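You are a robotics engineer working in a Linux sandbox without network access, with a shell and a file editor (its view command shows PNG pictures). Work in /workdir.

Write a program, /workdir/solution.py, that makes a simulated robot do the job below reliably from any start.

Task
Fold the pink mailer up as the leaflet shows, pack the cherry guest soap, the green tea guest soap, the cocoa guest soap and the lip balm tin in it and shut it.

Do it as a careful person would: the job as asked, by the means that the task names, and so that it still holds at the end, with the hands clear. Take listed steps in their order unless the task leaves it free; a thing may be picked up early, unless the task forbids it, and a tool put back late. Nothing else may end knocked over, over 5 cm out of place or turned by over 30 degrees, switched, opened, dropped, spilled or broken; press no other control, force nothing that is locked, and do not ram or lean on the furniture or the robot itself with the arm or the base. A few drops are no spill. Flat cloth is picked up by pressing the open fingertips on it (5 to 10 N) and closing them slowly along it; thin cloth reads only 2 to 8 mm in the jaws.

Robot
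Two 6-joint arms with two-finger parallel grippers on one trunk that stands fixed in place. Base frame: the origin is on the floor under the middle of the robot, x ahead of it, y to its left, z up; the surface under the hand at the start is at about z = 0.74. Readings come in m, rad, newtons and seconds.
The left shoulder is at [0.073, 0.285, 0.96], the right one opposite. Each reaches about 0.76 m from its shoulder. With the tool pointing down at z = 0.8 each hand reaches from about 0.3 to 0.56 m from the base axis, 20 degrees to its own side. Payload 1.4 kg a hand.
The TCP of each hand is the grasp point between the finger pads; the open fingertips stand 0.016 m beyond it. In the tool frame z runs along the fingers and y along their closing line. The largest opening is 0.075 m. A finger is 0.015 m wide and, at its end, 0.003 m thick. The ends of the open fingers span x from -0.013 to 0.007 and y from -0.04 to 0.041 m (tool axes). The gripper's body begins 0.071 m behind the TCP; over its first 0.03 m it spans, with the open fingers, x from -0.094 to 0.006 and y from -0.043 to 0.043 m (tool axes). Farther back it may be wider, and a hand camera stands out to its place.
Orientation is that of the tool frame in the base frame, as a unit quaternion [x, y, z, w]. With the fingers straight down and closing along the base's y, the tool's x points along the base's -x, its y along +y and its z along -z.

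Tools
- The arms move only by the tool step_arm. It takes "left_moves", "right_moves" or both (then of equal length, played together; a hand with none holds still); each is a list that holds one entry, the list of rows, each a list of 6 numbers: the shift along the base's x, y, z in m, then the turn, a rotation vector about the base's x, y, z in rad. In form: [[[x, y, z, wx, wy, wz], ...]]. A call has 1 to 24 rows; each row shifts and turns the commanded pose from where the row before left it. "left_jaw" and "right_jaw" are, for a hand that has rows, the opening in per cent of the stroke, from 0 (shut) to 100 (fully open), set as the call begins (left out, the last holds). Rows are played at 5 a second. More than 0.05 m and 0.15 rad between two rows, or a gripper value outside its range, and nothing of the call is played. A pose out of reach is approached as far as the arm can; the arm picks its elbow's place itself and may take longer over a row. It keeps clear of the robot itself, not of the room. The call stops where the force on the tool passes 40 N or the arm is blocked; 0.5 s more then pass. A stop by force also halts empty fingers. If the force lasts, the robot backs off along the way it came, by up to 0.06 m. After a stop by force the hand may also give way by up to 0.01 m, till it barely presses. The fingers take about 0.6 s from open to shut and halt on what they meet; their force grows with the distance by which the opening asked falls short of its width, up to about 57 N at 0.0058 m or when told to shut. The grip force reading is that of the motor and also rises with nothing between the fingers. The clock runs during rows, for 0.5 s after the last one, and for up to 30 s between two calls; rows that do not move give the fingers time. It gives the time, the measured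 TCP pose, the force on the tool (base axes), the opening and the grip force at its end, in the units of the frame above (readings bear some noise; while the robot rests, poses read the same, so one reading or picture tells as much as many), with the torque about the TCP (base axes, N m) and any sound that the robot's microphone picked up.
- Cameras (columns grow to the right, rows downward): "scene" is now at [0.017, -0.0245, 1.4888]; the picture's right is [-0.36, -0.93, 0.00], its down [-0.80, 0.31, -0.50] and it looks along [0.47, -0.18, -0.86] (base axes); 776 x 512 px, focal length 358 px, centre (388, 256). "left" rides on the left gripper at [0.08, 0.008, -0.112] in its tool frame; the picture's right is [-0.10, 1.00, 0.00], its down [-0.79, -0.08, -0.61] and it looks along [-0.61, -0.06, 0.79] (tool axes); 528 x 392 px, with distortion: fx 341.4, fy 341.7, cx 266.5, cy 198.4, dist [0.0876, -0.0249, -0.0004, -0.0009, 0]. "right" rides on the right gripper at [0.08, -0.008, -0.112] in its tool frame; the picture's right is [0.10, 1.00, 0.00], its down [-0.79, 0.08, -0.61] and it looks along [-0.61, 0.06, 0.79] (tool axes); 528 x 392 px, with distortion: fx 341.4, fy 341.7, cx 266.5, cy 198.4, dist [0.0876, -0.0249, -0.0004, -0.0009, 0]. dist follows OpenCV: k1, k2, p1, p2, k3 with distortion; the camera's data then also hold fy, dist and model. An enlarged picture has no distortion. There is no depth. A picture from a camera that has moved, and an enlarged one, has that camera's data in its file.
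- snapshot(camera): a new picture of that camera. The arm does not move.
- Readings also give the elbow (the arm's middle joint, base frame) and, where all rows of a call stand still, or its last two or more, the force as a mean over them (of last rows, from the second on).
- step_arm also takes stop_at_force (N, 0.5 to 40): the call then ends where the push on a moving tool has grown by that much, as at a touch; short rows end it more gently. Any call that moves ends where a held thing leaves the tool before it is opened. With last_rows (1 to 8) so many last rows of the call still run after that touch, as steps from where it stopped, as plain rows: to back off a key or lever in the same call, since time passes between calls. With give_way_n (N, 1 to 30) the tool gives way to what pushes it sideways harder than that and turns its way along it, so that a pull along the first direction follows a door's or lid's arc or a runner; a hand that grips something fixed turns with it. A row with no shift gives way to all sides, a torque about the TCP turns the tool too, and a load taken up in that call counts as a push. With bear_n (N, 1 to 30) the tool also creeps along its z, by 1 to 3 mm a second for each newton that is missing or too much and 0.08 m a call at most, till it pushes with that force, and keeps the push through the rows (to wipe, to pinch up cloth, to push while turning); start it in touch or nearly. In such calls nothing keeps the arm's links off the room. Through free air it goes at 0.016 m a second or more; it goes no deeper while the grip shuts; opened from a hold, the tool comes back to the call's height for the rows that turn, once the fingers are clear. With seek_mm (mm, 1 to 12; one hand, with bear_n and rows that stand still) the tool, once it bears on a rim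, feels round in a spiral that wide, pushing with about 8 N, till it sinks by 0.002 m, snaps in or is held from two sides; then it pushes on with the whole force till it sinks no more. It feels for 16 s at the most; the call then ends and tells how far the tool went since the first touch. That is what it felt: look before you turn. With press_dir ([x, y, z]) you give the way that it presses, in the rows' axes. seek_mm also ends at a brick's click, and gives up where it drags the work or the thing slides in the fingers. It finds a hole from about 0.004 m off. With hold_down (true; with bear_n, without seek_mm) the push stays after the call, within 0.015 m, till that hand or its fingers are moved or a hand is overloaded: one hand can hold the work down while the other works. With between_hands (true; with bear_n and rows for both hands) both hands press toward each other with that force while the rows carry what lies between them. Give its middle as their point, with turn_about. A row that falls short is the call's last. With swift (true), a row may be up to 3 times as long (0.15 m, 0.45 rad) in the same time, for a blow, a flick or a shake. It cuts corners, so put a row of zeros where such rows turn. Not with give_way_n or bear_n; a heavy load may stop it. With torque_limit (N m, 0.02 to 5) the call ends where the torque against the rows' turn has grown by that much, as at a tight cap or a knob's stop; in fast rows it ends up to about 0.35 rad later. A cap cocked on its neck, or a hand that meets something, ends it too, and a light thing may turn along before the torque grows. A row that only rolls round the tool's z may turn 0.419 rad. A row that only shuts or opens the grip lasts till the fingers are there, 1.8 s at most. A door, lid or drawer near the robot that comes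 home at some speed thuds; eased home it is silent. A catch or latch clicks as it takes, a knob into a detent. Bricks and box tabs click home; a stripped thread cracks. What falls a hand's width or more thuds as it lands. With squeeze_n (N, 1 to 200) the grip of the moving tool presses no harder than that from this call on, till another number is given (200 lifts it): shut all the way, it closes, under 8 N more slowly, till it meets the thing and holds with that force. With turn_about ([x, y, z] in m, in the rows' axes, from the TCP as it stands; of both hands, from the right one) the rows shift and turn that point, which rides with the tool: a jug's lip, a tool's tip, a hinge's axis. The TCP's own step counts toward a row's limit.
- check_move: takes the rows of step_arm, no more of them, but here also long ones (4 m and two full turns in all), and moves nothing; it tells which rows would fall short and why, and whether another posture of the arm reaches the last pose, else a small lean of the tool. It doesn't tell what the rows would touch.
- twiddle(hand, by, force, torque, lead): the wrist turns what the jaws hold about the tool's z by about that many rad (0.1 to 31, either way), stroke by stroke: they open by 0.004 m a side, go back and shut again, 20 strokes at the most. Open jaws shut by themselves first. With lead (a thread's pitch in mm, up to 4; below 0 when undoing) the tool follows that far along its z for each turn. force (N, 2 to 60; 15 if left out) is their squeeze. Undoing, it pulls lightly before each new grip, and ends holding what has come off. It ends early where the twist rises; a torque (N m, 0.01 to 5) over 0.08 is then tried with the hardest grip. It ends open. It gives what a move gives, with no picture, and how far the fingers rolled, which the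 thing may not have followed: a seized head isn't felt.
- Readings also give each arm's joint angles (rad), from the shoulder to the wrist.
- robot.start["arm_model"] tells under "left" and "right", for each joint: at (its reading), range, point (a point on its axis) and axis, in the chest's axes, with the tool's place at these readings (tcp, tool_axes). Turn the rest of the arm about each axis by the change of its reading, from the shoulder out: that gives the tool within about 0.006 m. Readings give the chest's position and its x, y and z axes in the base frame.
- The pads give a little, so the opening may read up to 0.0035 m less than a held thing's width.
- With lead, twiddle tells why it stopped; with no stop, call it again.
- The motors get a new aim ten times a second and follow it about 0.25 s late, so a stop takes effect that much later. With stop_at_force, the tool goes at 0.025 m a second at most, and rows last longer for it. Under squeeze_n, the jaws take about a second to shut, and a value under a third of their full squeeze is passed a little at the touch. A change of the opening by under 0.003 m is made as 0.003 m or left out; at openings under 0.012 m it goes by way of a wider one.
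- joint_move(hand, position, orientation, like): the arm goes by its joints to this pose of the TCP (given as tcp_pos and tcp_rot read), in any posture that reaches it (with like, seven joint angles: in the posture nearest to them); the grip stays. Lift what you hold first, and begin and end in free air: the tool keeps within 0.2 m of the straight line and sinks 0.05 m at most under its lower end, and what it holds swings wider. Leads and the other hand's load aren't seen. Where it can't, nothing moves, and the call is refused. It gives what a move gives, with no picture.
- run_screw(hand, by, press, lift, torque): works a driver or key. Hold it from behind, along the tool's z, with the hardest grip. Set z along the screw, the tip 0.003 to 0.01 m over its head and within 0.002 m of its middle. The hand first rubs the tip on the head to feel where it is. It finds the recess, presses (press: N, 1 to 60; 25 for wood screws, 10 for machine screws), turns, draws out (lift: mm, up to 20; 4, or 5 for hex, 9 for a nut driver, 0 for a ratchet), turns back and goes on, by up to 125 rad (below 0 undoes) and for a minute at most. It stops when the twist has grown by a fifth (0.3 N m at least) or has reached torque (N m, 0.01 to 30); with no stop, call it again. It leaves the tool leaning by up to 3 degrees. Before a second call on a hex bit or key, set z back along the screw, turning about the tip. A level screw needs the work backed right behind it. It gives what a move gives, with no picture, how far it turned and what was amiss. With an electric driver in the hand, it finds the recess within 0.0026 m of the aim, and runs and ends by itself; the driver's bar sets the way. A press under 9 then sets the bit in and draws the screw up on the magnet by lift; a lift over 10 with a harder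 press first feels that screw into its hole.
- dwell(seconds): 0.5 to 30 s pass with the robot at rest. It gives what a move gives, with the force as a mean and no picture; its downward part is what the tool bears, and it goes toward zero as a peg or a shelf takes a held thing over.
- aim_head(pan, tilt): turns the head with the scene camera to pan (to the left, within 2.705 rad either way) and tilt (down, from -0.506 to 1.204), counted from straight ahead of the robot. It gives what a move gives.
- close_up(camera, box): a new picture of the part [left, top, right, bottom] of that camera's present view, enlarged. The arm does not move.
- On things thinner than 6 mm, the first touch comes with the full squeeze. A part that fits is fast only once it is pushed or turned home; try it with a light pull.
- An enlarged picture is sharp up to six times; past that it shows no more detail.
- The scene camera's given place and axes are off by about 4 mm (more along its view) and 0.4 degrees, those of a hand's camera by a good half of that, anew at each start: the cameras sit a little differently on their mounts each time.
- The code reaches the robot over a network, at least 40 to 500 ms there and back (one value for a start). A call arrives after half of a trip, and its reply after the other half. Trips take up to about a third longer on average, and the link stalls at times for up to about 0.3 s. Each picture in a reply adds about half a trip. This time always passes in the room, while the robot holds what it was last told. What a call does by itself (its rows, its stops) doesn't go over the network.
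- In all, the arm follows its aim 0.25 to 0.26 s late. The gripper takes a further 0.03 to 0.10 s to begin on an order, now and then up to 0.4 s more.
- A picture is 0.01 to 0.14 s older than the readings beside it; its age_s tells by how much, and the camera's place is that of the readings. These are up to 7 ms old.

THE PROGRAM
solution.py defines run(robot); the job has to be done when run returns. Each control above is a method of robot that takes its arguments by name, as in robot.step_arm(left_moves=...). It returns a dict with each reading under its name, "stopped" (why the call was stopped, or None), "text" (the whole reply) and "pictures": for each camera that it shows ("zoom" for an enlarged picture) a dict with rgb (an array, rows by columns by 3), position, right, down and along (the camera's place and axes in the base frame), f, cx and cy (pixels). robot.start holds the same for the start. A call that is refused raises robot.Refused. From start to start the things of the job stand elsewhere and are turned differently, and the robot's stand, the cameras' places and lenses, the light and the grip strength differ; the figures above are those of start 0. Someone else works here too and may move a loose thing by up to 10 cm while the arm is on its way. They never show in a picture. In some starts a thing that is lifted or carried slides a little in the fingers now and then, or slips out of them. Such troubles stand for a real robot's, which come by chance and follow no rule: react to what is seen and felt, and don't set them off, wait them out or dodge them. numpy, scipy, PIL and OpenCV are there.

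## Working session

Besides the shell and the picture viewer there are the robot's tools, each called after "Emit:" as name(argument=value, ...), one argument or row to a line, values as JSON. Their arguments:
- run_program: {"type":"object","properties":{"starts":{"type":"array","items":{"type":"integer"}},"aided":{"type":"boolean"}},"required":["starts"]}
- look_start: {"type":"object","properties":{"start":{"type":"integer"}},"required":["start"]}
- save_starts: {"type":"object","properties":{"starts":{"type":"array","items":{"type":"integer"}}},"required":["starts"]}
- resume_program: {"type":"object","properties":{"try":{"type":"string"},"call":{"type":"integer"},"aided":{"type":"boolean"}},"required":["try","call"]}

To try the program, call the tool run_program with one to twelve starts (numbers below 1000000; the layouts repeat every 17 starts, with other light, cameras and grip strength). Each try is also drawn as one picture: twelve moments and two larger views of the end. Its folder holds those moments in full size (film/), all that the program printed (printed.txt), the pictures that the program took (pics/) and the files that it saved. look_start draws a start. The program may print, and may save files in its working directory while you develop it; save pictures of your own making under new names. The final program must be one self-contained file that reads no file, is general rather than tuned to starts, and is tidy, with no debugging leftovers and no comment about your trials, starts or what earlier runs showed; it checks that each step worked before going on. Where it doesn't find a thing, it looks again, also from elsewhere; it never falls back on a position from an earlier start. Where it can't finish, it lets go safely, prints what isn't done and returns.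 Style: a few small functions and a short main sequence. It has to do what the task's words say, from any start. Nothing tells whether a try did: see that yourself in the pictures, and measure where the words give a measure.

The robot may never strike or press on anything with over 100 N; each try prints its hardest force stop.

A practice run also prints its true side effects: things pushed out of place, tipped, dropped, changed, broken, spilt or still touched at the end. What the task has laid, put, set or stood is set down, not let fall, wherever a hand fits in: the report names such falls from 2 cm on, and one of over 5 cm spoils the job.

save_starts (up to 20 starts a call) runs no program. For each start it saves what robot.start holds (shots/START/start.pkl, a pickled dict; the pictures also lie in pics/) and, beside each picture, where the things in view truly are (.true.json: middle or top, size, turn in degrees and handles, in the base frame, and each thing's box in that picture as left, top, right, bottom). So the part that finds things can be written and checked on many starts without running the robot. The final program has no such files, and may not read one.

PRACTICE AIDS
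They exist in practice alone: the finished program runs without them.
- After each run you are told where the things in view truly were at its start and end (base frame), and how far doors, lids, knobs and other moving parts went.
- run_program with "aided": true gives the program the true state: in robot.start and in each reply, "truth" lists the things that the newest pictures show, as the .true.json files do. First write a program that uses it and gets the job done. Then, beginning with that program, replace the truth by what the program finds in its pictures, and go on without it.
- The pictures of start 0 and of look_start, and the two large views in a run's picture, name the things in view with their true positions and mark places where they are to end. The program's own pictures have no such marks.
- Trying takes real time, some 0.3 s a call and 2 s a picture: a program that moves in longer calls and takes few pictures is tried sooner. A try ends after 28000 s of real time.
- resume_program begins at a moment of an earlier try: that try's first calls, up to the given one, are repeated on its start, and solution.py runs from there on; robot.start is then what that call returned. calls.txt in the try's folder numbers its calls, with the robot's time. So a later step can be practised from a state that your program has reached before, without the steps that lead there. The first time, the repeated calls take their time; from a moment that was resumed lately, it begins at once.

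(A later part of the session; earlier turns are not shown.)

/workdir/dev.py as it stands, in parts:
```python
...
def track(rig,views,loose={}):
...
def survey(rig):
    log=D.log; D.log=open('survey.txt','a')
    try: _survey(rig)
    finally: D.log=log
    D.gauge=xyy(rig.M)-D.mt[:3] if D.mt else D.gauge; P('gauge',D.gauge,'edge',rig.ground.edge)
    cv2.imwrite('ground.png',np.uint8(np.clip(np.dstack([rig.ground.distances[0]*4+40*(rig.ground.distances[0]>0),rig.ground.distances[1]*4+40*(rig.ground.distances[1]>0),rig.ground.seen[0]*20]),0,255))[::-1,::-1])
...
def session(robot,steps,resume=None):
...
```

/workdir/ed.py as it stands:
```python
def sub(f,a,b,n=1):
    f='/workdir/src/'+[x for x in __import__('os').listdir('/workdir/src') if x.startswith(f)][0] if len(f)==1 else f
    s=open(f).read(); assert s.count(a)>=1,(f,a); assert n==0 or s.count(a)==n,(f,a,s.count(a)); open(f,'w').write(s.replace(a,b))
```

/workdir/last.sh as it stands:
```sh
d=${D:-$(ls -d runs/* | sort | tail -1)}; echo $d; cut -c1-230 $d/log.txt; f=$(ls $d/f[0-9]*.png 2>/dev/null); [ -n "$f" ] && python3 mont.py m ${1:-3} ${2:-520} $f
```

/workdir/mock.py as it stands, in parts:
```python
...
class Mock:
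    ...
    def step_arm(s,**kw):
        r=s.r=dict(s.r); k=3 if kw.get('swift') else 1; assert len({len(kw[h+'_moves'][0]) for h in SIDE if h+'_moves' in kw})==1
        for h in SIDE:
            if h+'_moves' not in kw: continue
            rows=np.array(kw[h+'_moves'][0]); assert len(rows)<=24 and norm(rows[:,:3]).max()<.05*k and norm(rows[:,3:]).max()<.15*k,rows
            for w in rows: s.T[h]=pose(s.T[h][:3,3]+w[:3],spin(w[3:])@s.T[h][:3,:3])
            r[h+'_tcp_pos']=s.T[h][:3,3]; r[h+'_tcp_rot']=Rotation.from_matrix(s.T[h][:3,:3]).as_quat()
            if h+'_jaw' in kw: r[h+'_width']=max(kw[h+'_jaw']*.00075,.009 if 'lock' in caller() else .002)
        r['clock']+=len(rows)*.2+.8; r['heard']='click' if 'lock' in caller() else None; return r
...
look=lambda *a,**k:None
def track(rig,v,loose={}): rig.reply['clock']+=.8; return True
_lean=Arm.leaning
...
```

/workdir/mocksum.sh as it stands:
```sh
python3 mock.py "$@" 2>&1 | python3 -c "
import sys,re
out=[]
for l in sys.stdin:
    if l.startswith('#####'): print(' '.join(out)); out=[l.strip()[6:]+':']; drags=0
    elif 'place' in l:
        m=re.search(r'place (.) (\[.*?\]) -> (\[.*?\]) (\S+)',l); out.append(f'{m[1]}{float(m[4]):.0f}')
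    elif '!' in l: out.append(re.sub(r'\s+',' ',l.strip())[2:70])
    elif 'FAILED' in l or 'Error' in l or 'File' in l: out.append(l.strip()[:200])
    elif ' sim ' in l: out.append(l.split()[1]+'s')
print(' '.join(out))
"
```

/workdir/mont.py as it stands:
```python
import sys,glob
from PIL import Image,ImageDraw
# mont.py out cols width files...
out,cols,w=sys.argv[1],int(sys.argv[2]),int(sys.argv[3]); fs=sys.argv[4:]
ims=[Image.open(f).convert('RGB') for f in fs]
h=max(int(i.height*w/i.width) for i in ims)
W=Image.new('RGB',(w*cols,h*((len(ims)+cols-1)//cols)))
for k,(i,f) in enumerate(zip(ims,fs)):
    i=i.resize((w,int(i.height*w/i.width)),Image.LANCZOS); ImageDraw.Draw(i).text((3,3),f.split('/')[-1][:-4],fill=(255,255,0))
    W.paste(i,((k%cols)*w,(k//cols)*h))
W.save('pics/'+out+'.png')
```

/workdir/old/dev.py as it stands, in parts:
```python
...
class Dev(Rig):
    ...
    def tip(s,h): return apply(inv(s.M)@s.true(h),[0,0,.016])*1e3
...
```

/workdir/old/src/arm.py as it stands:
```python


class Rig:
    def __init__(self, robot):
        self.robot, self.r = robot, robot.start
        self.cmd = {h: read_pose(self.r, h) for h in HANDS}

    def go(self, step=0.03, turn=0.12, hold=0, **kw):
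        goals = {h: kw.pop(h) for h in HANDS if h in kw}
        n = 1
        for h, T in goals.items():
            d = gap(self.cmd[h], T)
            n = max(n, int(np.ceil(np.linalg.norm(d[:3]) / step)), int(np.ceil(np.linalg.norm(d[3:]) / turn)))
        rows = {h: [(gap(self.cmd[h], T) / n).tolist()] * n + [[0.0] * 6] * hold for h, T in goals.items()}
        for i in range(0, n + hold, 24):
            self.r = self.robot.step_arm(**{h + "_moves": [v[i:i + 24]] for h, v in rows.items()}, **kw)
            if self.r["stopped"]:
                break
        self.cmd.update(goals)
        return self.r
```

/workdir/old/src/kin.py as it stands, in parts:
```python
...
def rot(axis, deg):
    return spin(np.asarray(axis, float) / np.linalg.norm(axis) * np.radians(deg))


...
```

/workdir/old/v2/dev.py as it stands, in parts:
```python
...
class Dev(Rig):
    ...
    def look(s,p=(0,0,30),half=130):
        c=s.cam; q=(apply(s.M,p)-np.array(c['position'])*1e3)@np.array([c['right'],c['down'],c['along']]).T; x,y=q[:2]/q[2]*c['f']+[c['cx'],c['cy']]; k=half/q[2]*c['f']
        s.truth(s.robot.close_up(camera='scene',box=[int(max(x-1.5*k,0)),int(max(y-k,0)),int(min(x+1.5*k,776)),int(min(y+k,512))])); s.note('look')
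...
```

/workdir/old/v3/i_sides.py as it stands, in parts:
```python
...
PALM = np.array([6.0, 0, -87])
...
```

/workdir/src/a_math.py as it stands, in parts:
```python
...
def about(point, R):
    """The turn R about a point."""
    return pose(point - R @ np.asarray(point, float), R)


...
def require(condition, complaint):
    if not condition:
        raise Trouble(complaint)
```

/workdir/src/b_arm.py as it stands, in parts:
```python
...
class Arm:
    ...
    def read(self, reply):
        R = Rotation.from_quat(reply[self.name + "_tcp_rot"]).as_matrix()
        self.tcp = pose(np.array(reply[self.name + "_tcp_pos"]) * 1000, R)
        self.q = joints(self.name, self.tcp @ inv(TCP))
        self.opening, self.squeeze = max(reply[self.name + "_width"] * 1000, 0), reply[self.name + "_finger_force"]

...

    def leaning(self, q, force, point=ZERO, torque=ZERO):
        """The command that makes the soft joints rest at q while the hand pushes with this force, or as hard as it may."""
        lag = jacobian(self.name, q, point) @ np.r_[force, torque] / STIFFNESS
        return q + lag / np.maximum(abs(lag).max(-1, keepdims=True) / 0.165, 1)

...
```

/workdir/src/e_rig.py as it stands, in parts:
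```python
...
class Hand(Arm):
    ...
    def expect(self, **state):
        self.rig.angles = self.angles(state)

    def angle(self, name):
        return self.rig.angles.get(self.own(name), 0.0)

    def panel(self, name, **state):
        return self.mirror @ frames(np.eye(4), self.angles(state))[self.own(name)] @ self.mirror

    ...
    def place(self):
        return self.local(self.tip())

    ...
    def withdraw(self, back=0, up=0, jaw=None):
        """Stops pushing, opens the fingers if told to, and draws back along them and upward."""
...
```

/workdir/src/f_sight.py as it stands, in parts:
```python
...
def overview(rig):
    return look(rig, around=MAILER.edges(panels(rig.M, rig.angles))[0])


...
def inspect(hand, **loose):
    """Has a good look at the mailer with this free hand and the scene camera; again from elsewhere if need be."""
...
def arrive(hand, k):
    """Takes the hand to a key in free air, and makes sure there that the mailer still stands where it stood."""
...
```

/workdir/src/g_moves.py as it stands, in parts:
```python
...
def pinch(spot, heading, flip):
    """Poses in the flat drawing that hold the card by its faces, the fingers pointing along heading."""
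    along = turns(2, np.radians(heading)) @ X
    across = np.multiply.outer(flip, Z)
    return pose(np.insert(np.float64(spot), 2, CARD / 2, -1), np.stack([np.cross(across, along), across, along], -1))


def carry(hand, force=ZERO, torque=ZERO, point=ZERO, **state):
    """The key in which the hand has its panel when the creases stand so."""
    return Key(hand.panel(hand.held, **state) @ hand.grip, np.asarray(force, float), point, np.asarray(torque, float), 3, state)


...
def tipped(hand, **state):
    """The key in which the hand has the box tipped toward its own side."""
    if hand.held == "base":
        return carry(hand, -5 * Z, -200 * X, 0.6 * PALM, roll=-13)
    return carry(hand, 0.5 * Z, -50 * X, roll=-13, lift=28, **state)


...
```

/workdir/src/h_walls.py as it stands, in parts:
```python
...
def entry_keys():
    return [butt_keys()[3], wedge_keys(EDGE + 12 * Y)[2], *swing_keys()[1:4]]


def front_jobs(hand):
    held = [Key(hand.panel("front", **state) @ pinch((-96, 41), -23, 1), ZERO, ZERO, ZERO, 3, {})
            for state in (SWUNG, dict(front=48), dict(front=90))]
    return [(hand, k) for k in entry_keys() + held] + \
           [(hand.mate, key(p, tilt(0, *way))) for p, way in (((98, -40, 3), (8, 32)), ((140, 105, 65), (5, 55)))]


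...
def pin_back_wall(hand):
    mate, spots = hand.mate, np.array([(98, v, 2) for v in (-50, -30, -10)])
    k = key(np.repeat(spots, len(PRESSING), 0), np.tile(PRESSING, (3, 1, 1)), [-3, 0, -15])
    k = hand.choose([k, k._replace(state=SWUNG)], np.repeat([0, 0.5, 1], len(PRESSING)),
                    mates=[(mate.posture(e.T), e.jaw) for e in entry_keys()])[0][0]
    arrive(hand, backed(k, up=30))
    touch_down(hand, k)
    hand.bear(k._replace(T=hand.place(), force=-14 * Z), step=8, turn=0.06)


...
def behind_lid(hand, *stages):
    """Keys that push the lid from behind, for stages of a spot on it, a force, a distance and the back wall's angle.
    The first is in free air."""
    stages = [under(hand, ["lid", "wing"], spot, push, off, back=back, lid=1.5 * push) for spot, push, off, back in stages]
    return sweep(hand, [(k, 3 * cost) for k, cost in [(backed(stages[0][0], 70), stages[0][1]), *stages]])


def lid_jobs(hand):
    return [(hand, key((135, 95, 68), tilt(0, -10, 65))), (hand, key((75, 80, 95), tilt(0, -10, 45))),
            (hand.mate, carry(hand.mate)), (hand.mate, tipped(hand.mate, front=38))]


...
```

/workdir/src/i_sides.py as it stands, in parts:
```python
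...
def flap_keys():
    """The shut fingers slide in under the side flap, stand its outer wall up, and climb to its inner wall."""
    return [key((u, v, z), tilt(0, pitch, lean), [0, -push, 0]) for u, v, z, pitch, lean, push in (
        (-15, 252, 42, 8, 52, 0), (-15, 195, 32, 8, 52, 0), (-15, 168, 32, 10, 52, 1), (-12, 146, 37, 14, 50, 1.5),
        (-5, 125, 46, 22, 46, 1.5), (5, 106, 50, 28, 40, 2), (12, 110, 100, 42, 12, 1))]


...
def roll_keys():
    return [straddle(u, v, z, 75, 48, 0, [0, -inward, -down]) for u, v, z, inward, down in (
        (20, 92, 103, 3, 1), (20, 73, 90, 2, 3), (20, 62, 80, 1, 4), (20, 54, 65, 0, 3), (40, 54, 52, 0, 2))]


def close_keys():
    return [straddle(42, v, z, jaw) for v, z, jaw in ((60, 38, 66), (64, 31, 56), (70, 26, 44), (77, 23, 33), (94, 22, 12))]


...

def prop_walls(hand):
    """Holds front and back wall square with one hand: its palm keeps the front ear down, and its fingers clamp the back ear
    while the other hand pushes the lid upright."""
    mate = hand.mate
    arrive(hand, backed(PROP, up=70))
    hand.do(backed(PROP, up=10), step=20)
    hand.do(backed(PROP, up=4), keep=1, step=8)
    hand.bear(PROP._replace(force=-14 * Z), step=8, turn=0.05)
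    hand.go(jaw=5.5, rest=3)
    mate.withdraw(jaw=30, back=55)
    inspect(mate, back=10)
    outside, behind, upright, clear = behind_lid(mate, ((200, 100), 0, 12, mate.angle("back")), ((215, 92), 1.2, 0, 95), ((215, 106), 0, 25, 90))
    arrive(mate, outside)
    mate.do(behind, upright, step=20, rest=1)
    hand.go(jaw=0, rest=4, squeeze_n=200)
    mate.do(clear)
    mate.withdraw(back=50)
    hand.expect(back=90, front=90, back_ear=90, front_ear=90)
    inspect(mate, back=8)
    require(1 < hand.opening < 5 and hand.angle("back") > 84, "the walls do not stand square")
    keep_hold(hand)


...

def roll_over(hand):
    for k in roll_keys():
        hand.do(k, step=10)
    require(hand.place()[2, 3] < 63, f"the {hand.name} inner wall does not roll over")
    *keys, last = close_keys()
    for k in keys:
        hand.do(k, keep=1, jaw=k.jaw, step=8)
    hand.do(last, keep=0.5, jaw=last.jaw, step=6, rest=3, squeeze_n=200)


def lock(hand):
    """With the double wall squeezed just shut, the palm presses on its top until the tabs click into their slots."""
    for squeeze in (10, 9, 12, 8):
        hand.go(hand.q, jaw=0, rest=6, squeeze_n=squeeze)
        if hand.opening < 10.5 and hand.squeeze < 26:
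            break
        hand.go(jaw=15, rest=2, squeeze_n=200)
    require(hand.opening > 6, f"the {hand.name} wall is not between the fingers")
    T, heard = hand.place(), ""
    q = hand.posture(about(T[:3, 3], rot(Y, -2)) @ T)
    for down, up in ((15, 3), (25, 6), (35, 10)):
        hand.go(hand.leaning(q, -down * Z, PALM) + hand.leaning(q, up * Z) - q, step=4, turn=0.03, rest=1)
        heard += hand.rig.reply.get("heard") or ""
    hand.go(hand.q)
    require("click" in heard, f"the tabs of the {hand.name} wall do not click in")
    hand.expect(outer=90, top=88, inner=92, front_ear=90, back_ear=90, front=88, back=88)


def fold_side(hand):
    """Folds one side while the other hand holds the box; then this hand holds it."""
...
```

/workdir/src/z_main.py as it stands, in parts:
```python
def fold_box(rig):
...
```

Emit:
resume_program(
  try="130_start14",
  call=153,
  aided=true,
)

```text
start 14: the program ran to its end; ended at 306 s after 75 calls; force stops 0; side effects: mailer right back ear is still touched; mailer left side is still touched; mailer left inner is still touched; mailer right front ear is still touched; mailer left roll is still touched; picture: runs/131_start14/film.png
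truly, at the start (base frame, m): pink mailer middle [0.412, -0.109, 0.741], turned -109.0 degrees; cherry guest soap middle [0.509, 0.232, 0.757], turned 64.0 degrees; pink mailer inside top [0.416, -0.11, 0.743], turned -109.0 degrees; green tea guest soap middle [0.419, 0.276, 0.757], turned 64.0 degrees; cocoa guest soap middle [0.371, -0.4, 0.757], turned -90.0 degrees; lip balm tin middle [0.471, -0.4, 0.757], turned -90.0 degrees; pink mailer right outer wall middle [0.367, -0.236, 0.741], turned to 0.0 degrees (shut 90.0, open 0.0); pink mailer right wall top middle [0.356, -0.269, 0.741], turned to 0.0 degrees (shut 90.0, open 0.0); pink mailer right inner wall middle [0.344, -0.302, 0.741], turned to 0.0 degrees (shut 90.0, open 0.0); pink mailer right back ear middle [0.458, -0.261, 0.741], turned to 0.0 degrees (shut 90.0, open 0.0); pink mailer right front ear middle [0.28, -0.199, 0.741], turned to -0.0 degrees (shut 90.0, open 0.0); sample board middle [0.421, -0.4, 0.744], turned -90.0 degrees; pink mailer back wall middle [0.502, -0.14, 0.741], turned to -0.0 degrees (shut 90.0, open 0.0); pink mailer front wall middle [0.322, -0.077, 0.741], turned to 0.0 degrees (shut 90.0, open 0.0); pink mailer right lid wing middle [0.554, -0.281, 0.741], turned to 0.0 degrees (shut 90.0, open 0.0); pink mailer left front ear middle [0.365, 0.044, 0.741], turned to -0.0 degrees (shut 90.0, open 0.0)
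truly, at the end (base frame, m): pink mailer middle [0.411, -0.103, 0.741], turned -78.0 degrees; pink mailer inside top [0.415, -0.102, 0.743], turned -78.0 degrees; green tea guest soap middle [0.419, 0.276, 0.757], turned 64.0 degrees; cocoa guest soap middle [0.371, -0.4, 0.757], turned -90.0 degrees; lip balm tin middle [0.471, -0.4, 0.757], turned -90.0 degrees; pink mailer right back ear middle [0.465, -0.186, 0.771], turned to 104.8 degrees (shut 90.0, open 0.0); pink mailer left outer wall middle [0.389, -0.002, 0.773], turned to 90.2 degrees (shut 90.0, open 0.0); pink mailer left inner wall middle [0.391, -0.008, 0.777], turned to 116.0 degrees (shut 90.0, open 0.0); pink mailer left wall top middle [0.39, -0.005, 0.806], turned to 62.8 degrees (shut 90.0, open 0.0); pink mailer right outer wall middle [0.439, -0.235, 0.742], turned to 0.6 degrees (shut 90.0, open 0.0); pink mailer left front ear middle [0.352, -0.013, 0.775], turned to 89.7 degrees (shut 90.0, open 0.0); pink mailer right front ear middle [0.39, -0.199, 0.775], turned to 110.8 degrees (shut 90.0, open 0.0); pink mailer right wall top middle [0.446, -0.269, 0.742], turned to 0.0 degrees (shut 90.0, open 0.0); pink mailer back wall middle [0.473, -0.089, 0.773], turned to 91.4 degrees (shut 90.0, open 0.0); pink mailer left lid wing middle [0.449, 0.024, 0.868], turned to -1.7 degrees (shut 90.0, open 0.0); pink mailer right lid wing middle [0.496, -0.203, 0.868], turned to 1.2 degrees (shut 90.0, open 0.0)
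truly, parts that move: pink mailer right outer wall turns from 90 (shut) to 0 (open) degrees: 0 at the start, 0 to 11.8 on the way, 0.6 at the end; pink mailer right wall top turns from 90 (shut) to 0 (open) degrees: 0 at the start, 0 to 0 on the way, 0 at the end; pink mailer right inner wall turns from 90 (shut) to 0 (open) degrees: 0 at the start, 0 to 0 on the way, -0 at the end; pink mailer right back ear turns from 90 (shut) to 0 (open) degrees: 0 at the start, 0 to 105.4 on the way, 104.8 at the end; pink mailer right front ear turns from 90 (shut) to 0 (open) degrees: -0 at the start, -0 to 111.9 on the way, 110.8 at the end; pink mailer back wall turns from 90 (shut) to 0 (open) degrees: -0 at the start, -0 to 92.1 on the way, 91.4 at the end; pink mailer front wall turns from 90 (shut) to 0 (open) degrees: 0 at the start, 0 to 91.7 on the way, 91.7 at the end; pink mailer right lid wing turns from 90 (shut) to 0 (open) degrees: 0 at the start, 0 to 1.3 on the way, 1.2 at the end
```

```bash
cd /workdir && bash last.sh 4 400
```

```text
runs/131_start14
154 keep_hold/press_down r[43 100 13]P[0 0 -9]w1.9/59 rbe=90 rfe=91 B=92 F=92 M[422 -73 2 0]
=== 154 hold_box right t=227 real=78
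   place l [423 -77 2] -> [423 -77 2] 4.2 [37 97 26 99] [35 113 7 99] rim 39
155 hold_box/press_down r[44 100 13]P[0 0 -9]w1.9/59 
158 track  479/0.83 moved [-1 -0 -0] err [-0.6 -1.2  0.1]  
=== 158 fold_ear left t=230 real=86
   sweep l 30>-60 30>-60 40>-60 50>-60 50>-60 50>-60 60>-80 [33 61 22 8 99]
161 track  348/0.81 moved [1 3 0] err [0.6 1.4 0.2]  
162 fold_ear/push_round l[-47 66 19]P[-1 -0 -2] lfe=164
163 fold_ear/push_round l[-47 66 19]P[-1 -0 -2] 
164 fold_ear/push_round l[-41 149 73]P[-1 -1 -3] lfe=94
=== 164 fold_ear left t=243 real=111
   sweep l 50>-80 50>-80 50>-80 50>-80 60>-80 60>-80 50>-60 [22 147 16 8 99]
168 track  286/0.81 moved [-0 -1 -0] err [0.5 0.5 0.2] lfe87(94) 
169 fold_ear/push_round l[41 69 13]P[2 -3 -4] lbe=150
170 fold_ear/push_round l[41 68 13]P[2 -3 -4] 
171 fold_ear/push_round l[22 156 67]P[-0 -0 -1] lbe=86
=== 171 raise_flap left t=259 real=141
174 track  307/0.75 moved [0 1 0] err [0.7 1.6 0.2] lfe87(94) 
175 fold_side/raise_flap r[44 104 14]P[2 -2 -6]w1.9/59 ro=12 M[422 -75 2 12]
177 fold_side/raise_flap l[-14 201 32]P[1 -5 -4] rfe=89
179 raise_flap/press_down r[43 102 13]P[0 0 -9]w1.9/59 ro=1 lt=10 lo=16 li=9 M[422 -73 1 1]
181 fold_side/raise_flap l[-15 173 30]P[1 -6 -4] lt=13 lo=24 li=12
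183 fold_side/raise_flap l[-16 149 32]P[1 -6 -5] lt=11 lo=38 li=10 lbe=88
185 fold_side/raise_flap l[-7 127 50]P[5 -11 -11] lt=-3 lo=65 li=-3
187 fold_side/raise_flap l[7 118 55]P[11 -21 -23] rfe=91 lt=-9 lo=78 li=-8 M[425 -77 1 0]
189 fold_side/raise_flap l[-13 139 68]P[-3 -1 11] rbe=101 rfe=106 lt=5 lo=65 li=5 lw=3 M[413 -94 9 1]
191 fold_side/raise_flap l[6 154 92]P[-3 1 5] rbe=105 rfe=112 lo=70 lw=0 M[413 -106 11 0]
194 track  238/0.69 moved [-9 -33 9] err [0.4 1.6 0.6] rbe90(105) rfe90(112) F85(92) lfe87(94) lo73(70) 
=== 194 roll_over left t=273 real=180
195 fold_side/roll_over l[23 133 104]P[-5 -1 5] lt=10 lo=90 li=10 lbe=90 lw=-5 M[411 -104 12 0]
197 fold_side/roll_over l[23 116 93]P[-4 0 2] lt=25 li=28
199 fold_side/roll_over l[19 105 80]P[-3 1 0] li=56
201 fold_side/roll_over l[18 93 65]P[-3 3 1] li=76 lw=-3
203 fold_side/roll_over l[35 87 55]P[-1 2 -1] li=84
205 fold_side/roll_over l[39 91 37]P[-1 3 1]w65.7/0 li=105
207 fold_side/roll_over l[41 95 28]P[-1 2 1]w55.6/0 lfe=92 li=118
209 fold_side/roll_over l[43 92 24]P[-1 2 1]w43.8/0 lfe=90 li=124
211 fold_side/roll_over l[43 92 25]P[-0 2 0]w33.1/2 li=127
213 fold_side/roll_over l[43 101 24]P[-1 1 -1]w13.5/8 lt=49 li=124
=== 214 lock left t=289 real=221
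215 fold_side/lock l[43 102 25]P[-1 1 1]w11.8/5 lt=52
217 fold_side/lock l[43 101 25]P[-2 1 1]w15.4/2 lt=50 li=121
219 fold_side/lock l[43 103 25]P[-2 1 1]w10.0/9 lt=56
221 fold_side/lock l[40 102 22]P[-1 2 -2]w10.0/10 lt=60 li=119
223 fold_side/lock l[39 104 21]P[-1 3 -4]w10.2/11 lt=61
225 fold_side/lock l[40 103 22]P[-1 3 0]w10.3/11 lt=63 li=116
227 fold_side/lock l[41 101 25]P[-1 1 0]w10.5/12 
FAILED Trouble('the tabs of the left wall do not click in')  fold_side lock require
=== 228 FAILED t=305 real=264
```

```bash
cd /workdir && d=runs/131_start14; python3 mont.py m 3 520 $d/f177s.png $d/f183s.png $d/f185s.png $d/f187s.png $d/f189s.png $d/f191s.png $d/f203s.png $d/f213s.png $d/f225s.png
```

```text
(no output)
```

View /workdir/pics/m.png

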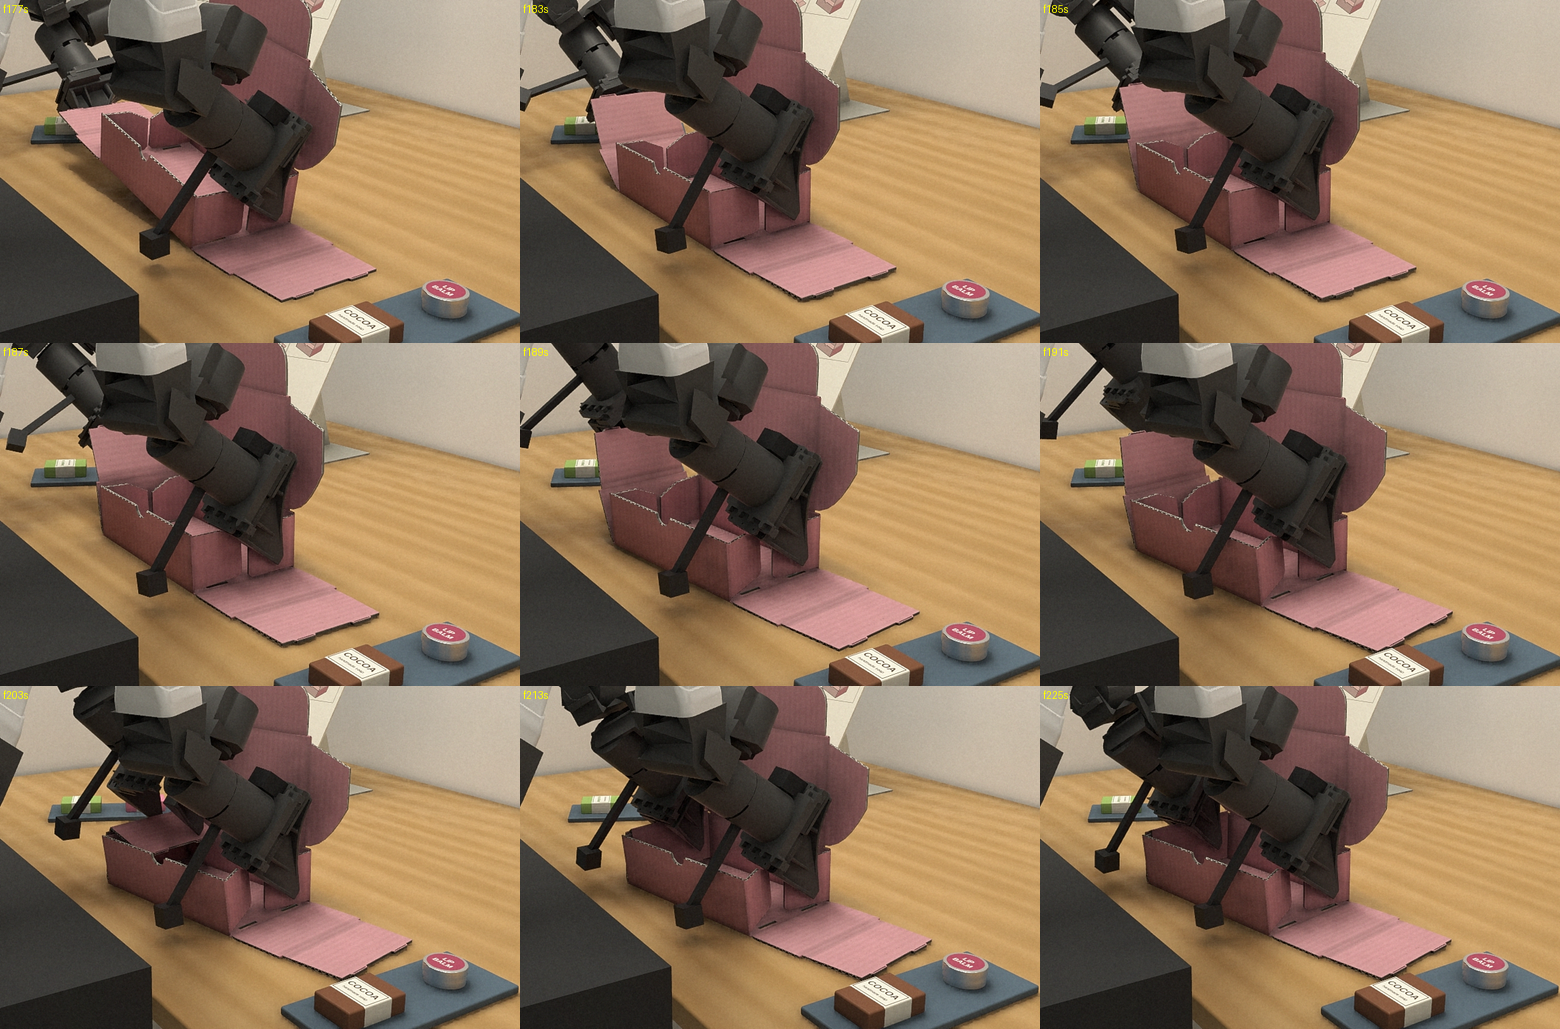

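```bash
cd /workdir && python3 - <<'EOF'
from ed import sub
sub('b','''    def leaning(self, q, force, point=ZERO, torque=ZERO):''','''    def leaning(self, q, force, point=ZERO, torque=ZERO, most=0.165):''')
sub('b','/ 0.165, 1)','/ most, 1)')
sub('i','''        hand.go(hand.leaning(q, -down * Z, PALM) + hand.leaning(q, up * Z) - q, step=4, turn=0.03, rest=1)''',
'''        hand.go(hand.leaning(q, (up - down) * Z, PALM, np.cross(hand.tip()[:3, :3] @ -PALM, up * Z), 0.24), step=4, turn=0.03, rest=1)''')
s=open('src/i_sides.py').read()
a=s.index('    inspect(mate, back=10)'); b=s.index('    hand.go(jaw=0, rest=4, squeeze_n=200)')
s=s[:a]+'    clear = stand_lid(mate)\n'+s[b:]
s=s.replace('''def prop_walls(hand):''','''def stand_lid(hand):
    """Pushes the lid until the back wall is seen to stand just short of square; returns the key that leads away from it."""
    rig = hand.rig
    inspect(hand, back=10)
    outside, behind, upright, clear = behind_lid(
        hand, ((200, 100), 0, 12, hand.angle("back")), ((215, 92), 0.8, 0, 85), ((215, 106), 0, 25, 86))
    arrive(hand, outside)
    hand.do(behind, upright, step=20, rest=1)
    hand.expect(back=84, lid=3)
    for _ in range(6):
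        track(rig, [look(rig, hand), overview(rig)], {"back": 5})
        short = 88 - hand.angle("back")
        if abs(short) < 1.3:
            break
        hand.do(upright._replace(T=about([64, 0, 0], rot(-Y, short)) @ hand.place(), force=ZERO), keep=1, step=6, rest=1)
    return clear


def prop_walls(hand):''')
s=s.replace('hand.expect(back=90, front=90, back_ear=90, front_ear=90)','hand.expect(lid=1, front=90, back_ear=90, front_ear=90)').replace('hand.angle("back") > 84,','84 < hand.angle("back") < 91,')
open('src/i_sides.py','w').write(s)
EOF
cat > solution.py <<'EOF'
exec(open('/workdir/dev.py').read())
def steps(rig):
    hand=rig.hands['left']
    prop_walls(hand.mate); fold_side(hand); fold_side(hand.mate); hand.withdraw(jaw=40, up=75)
def run(robot): session(robot, steps, resume=('128_start14',124))
EOF
```

```text
(no output)
```

Emit:
resume_program(
  try="128_start14",
  call=124,
  aided=true,
)

```text
start 14: the program ran to its end; ended at 373 s after 134 calls; force stops 0; side effects: mailer right side is still touched; mailer right inner is still touched; mailer right roll is still touched; picture: runs/132_start14/film.png
truly, at the start (base frame, m): pink mailer middle [0.412, -0.109, 0.741], turned -109.0 degrees; cherry guest soap middle [0.509, 0.232, 0.757], turned 64.0 degrees; pink mailer inside top [0.416, -0.11, 0.743], turned -109.0 degrees; green tea guest soap middle [0.419, 0.276, 0.757], turned 64.0 degrees; cocoa guest soap middle [0.371, -0.4, 0.757], turned -90.0 degrees; lip balm tin middle [0.471, -0.4, 0.757], turned -90.0 degrees; pink mailer right outer wall middle [0.367, -0.236, 0.741], turned to 0.0 degrees (shut 90.0, open 0.0); pink mailer right wall top middle [0.356, -0.269, 0.741], turned to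 0.0 degrees (shut 90.0, open 0.0); pink mailer right inner wall middle [0.344, -0.302, 0.741], turned to 0.0 degrees (shut 90.0, open 0.0); pink mailer right back ear middle [0.458, -0.261, 0.741], turned to 0.0 degrees (shut 90.0, open 0.0); pink mailer right front ear middle [0.28, -0.199, 0.741], turned to -0.0 degrees (shut 90.0, open 0.0); sample board middle [0.421, -0.4, 0.744], turned -90.0 degrees; pink mailer back wall middle [0.502, -0.14, 0.741], turned to -0.0 degrees (shut 90.0, open 0.0); pink mailer front wall middle [0.322, -0.077, 0.741], turned to 0.0 degrees (shut 90.0, open 0.0); pink mailer right lid wing middle [0.554, -0.281, 0.741], turned to 0.0 degrees (shut 90.0, open 0.0); pink mailer left front ear middle [0.365, 0.044, 0.741], turned to -0.0 degrees (shut 90.0, open 0.0)
truly, at the end (base frame, m): pink mailer middle [0.429, -0.076, 0.741], turned -91.0 degrees; cherry guest soap middle [0.509, 0.232, 0.757], turned 64.0 degrees; pink mailer inside top [0.433, -0.076, 0.743], turned -91.0 degrees; green tea guest soap middle [0.419, 0.276, 0.757], turned 64.0 degrees; cocoa guest soap middle [0.371, -0.4, 0.757], turned -90.0 degrees; lip balm tin middle [0.471, -0.4, 0.757], turned -90.0 degrees; pink mailer right back ear middle [0.464, -0.176, 0.772], turned to 89.6 degrees (shut 90.0, open 0.0); pink mailer right inner wall middle [0.428, -0.172, 0.773], turned to 90.1 degrees (shut 90.0, open 0.0); pink mailer right outer wall middle [0.428, -0.179, 0.773], turned to 90.0 degrees (shut 90.0, open 0.0); pink mailer right wall top middle [0.428, -0.175, 0.804], turned to 90.4 degrees (shut 90.0, open 0.0); pink mailer left lid wing middle [0.496, 0.039, 0.868], turned to 1.4 degrees (shut 90.0, open 0.0); pink mailer right front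 ear middle [0.392, -0.175, 0.772], turned to 89.6 degrees (shut 90.0, open 0.0); pink mailer left wall top middle [0.431, 0.024, 0.805], turned to 80.7 degrees (shut 90.0, open 0.0); pink mailer right lid wing middle [0.493, -0.192, 0.868], turned to 1.2 degrees (shut 90.0, open 0.0); pink mailer back wall middle [0.494, -0.077, 0.773], turned to 89.2 degrees (shut 90.0, open 0.0); pink mailer lid middle [0.495, -0.077, 0.867], turned to 0.5 degrees (shut 90.0, open 0.0)
truly, parts that move: pink mailer right outer wall turns from 90 (shut) to 0 (open) degrees: 0 at the start, 0 to 90.4 on the way, 90 at the end; pink mailer right wall top turns from 90 (shut) to 0 (open) degrees: 0 at the start, -3.1 to 98.2 on the way, 90.4 at the end; pink mailer right inner wall turns from 90 (shut) to 0 (open) degrees: 0 at the start, -3.5 to 109.9 on the way, 90.1 at the end; pink mailer right back ear turns from 90 (shut) to 0 (open) degrees: 0 at the start, 0 to 90 on the way, 89.6 at the end; pink mailer right front ear turns from 90 (shut) to 0 (open) degrees: -0 at the start, -0 to 90.5 on the way, 89.6 at the end; pink mailer back wall turns from 90 (shut) to 0 (open) degrees: -0 at the start, -0 to 89.2 on the way, 89.2 at the end; pink mailer front wall turns from 90 (shut) to 0 (open) degrees: 0 at the start, 0 to 87.1 on the way, 85.6 at the end; pink mailer right lid wing turns from 90 (shut) to 0 (open) degrees: 0 at the start, 0 to 1.3 on the way, 1.2 at the end
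```

```bash
cd /workdir && bash last.sh 4 400 | tail -n +14
```

```text
   sweep l 80>-80 70>-80 30>-80 30>-80 [14 265 55 4 99]
145 track  317/0.84 moved [1 1 -0] err [1.6 0.8 0.6]  
146 prop_walls/stand_lid l[84 93 143]P[-0 0 0] B=87 lw=2
148 track  291/0.83 moved [-1 -1 0] err [ 0.8 -0.2  0.8] B86(87) 
149 prop_walls/stand_lid l[83 93 145]P[0 -0 -1] 
151 track  290/0.84 moved [-0 -0 0] err [ 0.5 -0.3 -0.1] B87(88) 
152 prop_walls r[39 100 16]P[-1 -0 -7]w1.9/60 
153 prop_walls l[111 105 151]P[-0 1 1] 
154 prop_walls/withdraw l[103 127 180]P[-1 2 3] 
158 track  360/0.86 moved [-0 -0 -0] err [ 0.3 -0.5  0.8] B88(88) 
159 keep_hold/press_down r[40 101 16]P[0 0 -10]w1.9/59 
=== 159 hold_box right t=230 real=88
   place l [430 -77 -2] -> [430 -77 -2] 3.3 [36 110 26 99] [34 110 8 99] rim 31
160 hold_box/press_down r[40 100 16]P[1 -0 -10]w1.9/59 
163 track  361/0.86 moved [0 1 0] err [0.4 0.  0.9]  
=== 163 fold_ear left t=232 real=96
   sweep l 40>-60 40>-60 40>-60 50>-60 50>-60 50>-60 60>-80 [26 79 24 10 99]
167 track  331/0.84 moved [-1 -1 0] err [-0.4 -0.8  0.9]  
168 fold_ear/push_round l[-47 62 23]P[-2 2 1] lfe=166
169 fold_ear/push_round l[-46 62 23]P[-2 2 1] 
170 fold_ear/push_round l[-42 143 79]P[-3 7 5] lfe=95
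=== 170 fold_ear left t=248 real=130
   sweep l 40>-80 40>-80 40>-80 40>-80 50>-80 50>-80 50>-60 [25 176 15 10 99]
175 track  284/0.84 moved [1 1 -0] err [ 0.6 -0.   0.6] lfe87(95) 
176 fold_ear/push_round l[44 65 13]P[1 -1 -0] lbe=157
177 fold_ear/push_round l[44 65 13]P[1 -1 -0] 
178 fold_ear/push_round l[24 150 74]P[-1 2 2] lbe=90
=== 178 raise_flap left t=263 real=168
181 track  328/0.77 moved [-0 0 0] err [0.4 0.4 0.9] lfe87(95) 
182 fold_side/raise_flap r[41 105 17]P[-0 -1 -3]w1.9/59 ro=12 M[428 -76 -2 12]
183 fold_side/raise_flap l[-8 198 38]P[0 -2 -1] lo=2
184 raise_flap/press_down r[40 102 16]P[-3 1 -5]w1.9/60 ro=1 rfe=90 lo=20 lt=8 li=7 M[429 -75 -2 1]
185 fold_side/raise_flap l[-9 172 33]P[-0 -3 -2] lo=22 lt=19 li=14 M[427 -75 -1 0]
186 fold_side/raise_flap l[-12 147 33]P[-0 -2 -1] lo=40 lt=13 li=8
187 fold_side/raise_flap l[-4 129 50]P[3 -7 -6] lo=63 lt=1 li=-2
188 fold_side/raise_flap l[2 105 49]P[2 -4 -2] lo=90 li=-0
189 fold_side/raise_flap l[8 108 93]P[-3 2 5] lo=88 lt=4 li=4
190 fold_side/raise_flap l[9 146 97]P[2 -0 -2] lt=6 li=5
192 track  286/0.78 moved [-1 -2 0] err [ 1.4 -0.8  0.2] lfe87(95) lo87(88) 
=== 192 roll_over left t=276 real=204
193 fold_side/roll_over l[14 128 102]P[0 -2 -0] lo=90 lt=15 li=11
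194 fold_side/roll_over l[13 112 87]P[0 -1 -2] lt=50 li=13
195 fold_side/roll_over l[11 101 72]P[1 -0 -3] lt=76
196 fold_side/roll_over l[15 93 63]P[0 1 -2] lt=87
197 fold_side/roll_over l[38 85 57]P[2 0 -4] li=16
198 fold_side/roll_over l[45 86 43]P[2 1 -3]w66.1/0 lfe=93 li=32
199 fold_side/roll_over l[44 93 32]P[1 1 -3]w56.1/1 lfe=90 lo=88 lt=89 li=51
200 fold_side/roll_over l[42 94 24]P[-0 1 -3]w44.2/0 li=62
201 fold_side/roll_over l[40 94 21]P[0 1 -3]w33.3/1 li=69
202 fold_side/roll_over l[42 100 21]P[2 0 -2]w13.5/7 lt=70 li=104
=== 202 lock left t=289 real=235
203 fold_side/lock l[41 98 22]P[0 0 -1]w13.3/6 
204 fold_side/lock l[41 98 22]P[1 0 -1]w13.3/7 
205 fold_side/lock l[41 98 22]P[0 -0 -0]w13.3/6 
206 fold_side/lock l[41 98 22]P[0 -0 -0]w13.3/6 
207 fold_side/lock l[41 99 21]P[0 -0 -0]w8.9/23 lo=90 li=109
208 fold_side/lock l[39 99 19]P[-0 1 -3]w8.9/23 lt=74 li=106
209 fold_side/lock l[37 100 17]P[0 2 -6]w8.9/23 lt=78 li=103
210 fold_side/lock l[36 101 15]P[0 2 -9]w8.9/24 lt=80 li=100 [click, click]
211 fold_side/lock l[41 99 21]P[-0 -0 -0]w8.9/24 
212 fold_side l[41 99 21]P[-0 -0 -0]w8.9/24 
213 keep_hold/press_down l[38 99 18]P[0 1 -9]w9.0/24 
214 fold_side/withdraw r[43 101 17]P[-1 0 1]w1.9/59 
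215 fold_side/withdraw r[42 102 17]P[-1 -0 0]w40.0/0 rfe=88
216 fold_side/withdraw r[39 103 87]P[-1 0 1]w40.0/0 
=== 216 hold_box left t=315 real=297
   place r [430 -79 -1] -> [430 -79 -1] 0.3 [28 110 26 99] [54 128 22 99] rim 55
217 hold_box/press_down l[38 99 19]P[0 1 -9]w9.0/24 
220 track  393/0.84 moved [1 1 -0] err [ 1.5  1.3 -0.2] lt88(81) li92(100) 
=== 220 raise_flap right t=319 real=309
223 track  361/0.76 moved [0 -0 -0] err [ 1.9  1.2 -0.3] lt88(81) li92(100) 
224 fold_side/raise_flap l[38 103 21]P[5 -3 -9]w9.0/24  M[428 -74 -1 12]
225 fold_side/raise_flap r[-16 196 26]P[-0 0 1] 
226 raise_flap/press_down l[36 99 19]P[-1 1 -7]w9.0/24 rt=8 ro=17 ri=7 M[429 -76 -1 2]
227 fold_side/raise_flap r[-14 172 26]P[-0 -2 0] rt=12 ro=26 ri=11 M[429 -76 -1 0]
228 fold_side/raise_flap r[-13 146 34]P[0 -2 -1] rt=9 ro=42 ri=8
229 fold_side/raise_flap r[-4 127 51]P[3 -6 -5] rt=-3 ro=68 ri=-4
230 fold_side/raise_flap r[2 107 45]P[2 -4 -2] rbe=90 rt=-0 ro=90 rfe=90 ri=-0
231 fold_side/raise_flap r[16 108 101]P[-0 -0 -0] rt=4 ro=88 ri=3
232 fold_side/raise_flap r[15 146 100]P[-0 0 0] rt=6 ri=6
234 track  229/0.74 moved [1 -0 0] err [1.4 0.9 0.1] ro87(88) lt88(81) li92(100) 
=== 234 roll_over right t=333 real=343
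235 fold_side/roll_over r[14 126 100]P[0 -2 0] rt=17 ro=90 ri=12
236 fold_side/roll_over r[14 112 88]P[2 -2 -4] rt=48
237 fold_side/roll_over r[9 102 72]P[0 -0 -2] rt=76
238 fold_side/roll_over r[11 95 56]P[-1 1 -0] rt=97 ro=88
239 fold_side/roll_over r[37 90 51]P[0 1 -2] 
240 fold_side/roll_over r[49 87 46]P[1 1 -3]w66.1/1 ri=19
241 fold_side/roll_over r[48 90 36]P[-1 1 -2]w56.3/1 ri=34
242 fold_side/roll_over r[43 92 27]P[-2 2 -1]w44.2/1 ri=48
243 fold_side/roll_over r[40 93 21]P[-2 2 -1]w33.4/1 ri=57
244 fold_side/roll_over r[42 100 22]P[0 0 0]w12.0/1 rt=70 ro=90 ri=109 STOP stopped in row 6 (right hand): the held thing left the tool; the commanded pose is now the measured one
245 fold_side/roll_over l[36 99 18]P[0 0 -9]w8.9/23 r[41 102 21]P[-0 0 -2]w11.8/0 
=== 245 lock right t=351 real=387
246 fold_side/lock r[41 101 22]P[1 -0 -1]w9.2/7 
247 fold_side/lock r[40 101 21]P[1 1 -6]w9.3/8 rt=82 ri=99 [click, click]
248 fold_side/lock r[40 101 20]P[2 1 -10]w9.3/9 rt=85 ri=96
249 fold_side/lock r[39 103 19]P[3 1 -14]w9.5/8 rt=90 ri=90
250 fold_side/lock r[43 101 22]P[-1 0 1]w9.3/9 
251 fold_side r[42 101 22]P[-1 0 0]w8.5/59 
252 keep_hold/press_down r[40 101 20]P[2 -0 -11]w8.5/59 
253 fold_side/withdraw l[39 99 21]P[-0 -0 -0]w8.9/24 
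254 fold_side/withdraw l[39 97 21]P[-0 0 -0]w40.0/0 
255 fold_side/withdraw l[34 99 85]P[-1 0 2]w39.9/0 
256 withdraw l[32 99 83]P[-0 0 1]w39.9/0 
257 withdraw l[31 100 83]P[0 0 0]w39.9/0 
258 withdraw l[28 103 144]P[-2 1 3]w39.9/0 B=89
=== 258 END t=372 real=446
```

```bash
cd /workdir && python3 - <<'EOF'
from ed import sub
sub('i','(-12, 146, 37, 14, 50, 1.5),','(-12, 146, 41, 12, 55, 1.5),')
sub('i','(-5, 125, 46, 22, 46, 1.5), (5, 106, 50, 28, 40, 2)','(-5, 128, 54, 20, 57, 1.5), (5, 106, 53, 28, 48, 2)')
sub('i','(94, 22, 12))]','(95, 22, 8))]')
s=open('src/i_sides.py').read()
a=s.index('def roll_over'); b=s.index('    T, heard = ')
s=s[:a]+'''def roll_over(hand):
    """Rolls the inner wall over the ears and down, and squeezes the double wall just shut."""
    for k, keep in zip(roll_keys(), (0, 0, 0, 0.5, 0.7)):
        hand.do(k, keep=keep, step=10)
    require(hand.place()[2, 3] < 70, f"the {hand.name} inner wall does not roll over")
    *keys, last = close_keys()
    for k in keys:
        hand.do(k, keep=1, jaw=k.jaw, step=8)
    hand.do(last, keep=0.5, jaw=last.jaw, step=6, rest=4, squeeze_n=200)
    require(8.4 < hand.opening < 11, f"the {hand.name} wall does not close")


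def lock(hand):
    """The palm presses on the top of the double wall until the tabs click into their slots."""
'''+s[b:]
open('src/i_sides.py','w').write(s)
sub('h','(hand.mate, carry(hand.mate)), (hand.mate, tipped(hand.mate, front=38))]','*((hand.mate, k) for k in (carry(hand.mate), tipped(hand.mate, front=38), carry(hand.mate, front=90)))]')
sub('h','''def front_jobs(hand):
    held = [Key(hand.panel("front", **state) @ pinch((-96, 41), -23, 1), ZERO, ZERO, ZERO, 3, {})
            for state in (SWUNG, dict(front=48), dict(front=90))]
    return [(hand, k) for k in entry_keys() + held] + \\''','''def held_key(hand, **state):
    return Key(hand.panel("front", **state) @ pinch((-96, 41), -23, 1), ZERO, ZERO, ZERO, 3, {})


def front_jobs(hand):
    return [(hand, k) for k in (*entry_keys(), held_key(hand, **SWUNG), held_key(hand, front=48), held_key(hand, front=90))] + \\''')
sub('h','for e in entry_keys()])[0][0]','for e in (*entry_keys(), held_key(mate, **SWUNG))])[0][0]')
sub('h','for v in (-50, -30, -10)])','for v in (-30, -10, 10)])')
EOF
sed -i "s/.009 if 'lock' in caller() else .002/.009 if 'lock' in caller() or 'roll' in caller() else .002/; s/^def track(rig,v,loose={}): rig.reply\['clock'\]+=.8; return True/def track(rig,v,loose={}):\n    rig.reply['clock']+=.8\n    if 'stand_lid' in caller() and loose.get('back')==5: rig.angles['back']=88\n    return True/" mock.py; bash mocksum.sh $(seq 0 16)
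```

```text
0: l2 r20 l1 r22 r1 r3 l2 r1 276s
1: l2 r0 l0 l3 tight left fold_box/prop_walls [41 127 21 99 10] r2 l0 251s
2: l2 r4 l2 r7 l1 r19 r1 r8 tight right fold_box/prop_walls [28 53 21 99 3] tight left fold_box/prop_walls [50 75 60 99 5] tight right fold_box/prop_walls [28 55 15 99 6] tight left fold_box/prop_walls [50 75 60 99 6] tight right fold_box/prop_walls [28 56 11 99 6] tight right fold_box/prop_walls [28 56 11 99 6] tight left prop_walls/withdraw [50 75 60 99 6] tight left prop_walls/withdraw [50 75 60 99 6] tight left prop_walls/withdraw [50 75 60 99 6] l2 r1 291s
3: l2 r23 l2 r19 l2 r22 l1 r22 r1 r3 l2 r1 309s
4: l2 r8 l0 r11 r0 r9 tight right fold_box/prop_walls [27 86 21 99 10] l2 r1 276s
5: l2 r8 l2 r12 l2 r24 l0 r42 r0 r3 l2 r0 300s
6: l2 r26 l2 r24 l2 r24 l0 r24 r1 tight right fold_box/raise_back_wall [13 196 -8 99 99] r6 l2 r1 316s
7: l2 r2 l2 r9 l1 r15 r1 r4 tight right fold_box/prop_walls [28 92 21 99 10] l2 r0 287s
8: l2 r3 l2 r3 l2 r3 l1 r3 l0 r7 r0 r6 tight right fold_box/prop_walls [26 99 21 99 10] tight left prop_walls/withdraw [14 273 -5 99 99] l2 r0 319s
9: l2 r2 l2 r2 l2 r2 l0 r3 r1 r3 l2 r0 309s
10: l0 r9 tight left fold_box/break_back_crease [29 193 141 99 6] tight right fold_box/break_back_crease [16 277 29 99 6] tight right break_back_crease/withdraw [13 276 29 99 -2] tight right park/travel [17 273 137 99 7] r0 r6 l2 r0 257s
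11: l0 r2 r0 r3 tight right fold_box/prop_walls [38 120 21 99 10] l2 r0 247s
12: l2 r3 l2 r5 l1 r8 r1 r3 tight right fold_box/prop_walls [41 125 21 99 10] l2 r0 283s
13: l2 r13 l2 r9 l0 r14 r1 r3 l2 r0 291s
14: l1 r2 l1 r2 l0 r2 r0 r3 tight right fold_box/prop_walls [29 104 21 99 10] l2 r0 285s
15: l2 r2 l2 r2 l0 l3 tight left fold_box/prop_walls [51 130 21 99 10] r2 l0 268s
16: l1 r4 l0 r5 r1 r3 l2 r0 274s
```

```bash
cd /workdir && cat > solution.py <<'EOF'
exec(open('/workdir/dev.py').read())
def steps(rig):
    survey(rig); fold_box(rig)
def run(robot): session(robot, steps)
EOF
cat > sum.sh <<'EOF'
# summary of a run number: stops, failures and last lines
for d in runs/$1_start*; do echo "## $d: $(grep -c . $d/log.txt) lines, $(grep '^===' $d/log.txt | tail -1)"; grep -E 'STOP|FAIL|CHECK|RETRY' $d/log.txt | grep -v 'left the tool' | cut -c1-${2:-200}; done
EOF
```

```text
(no output)
```

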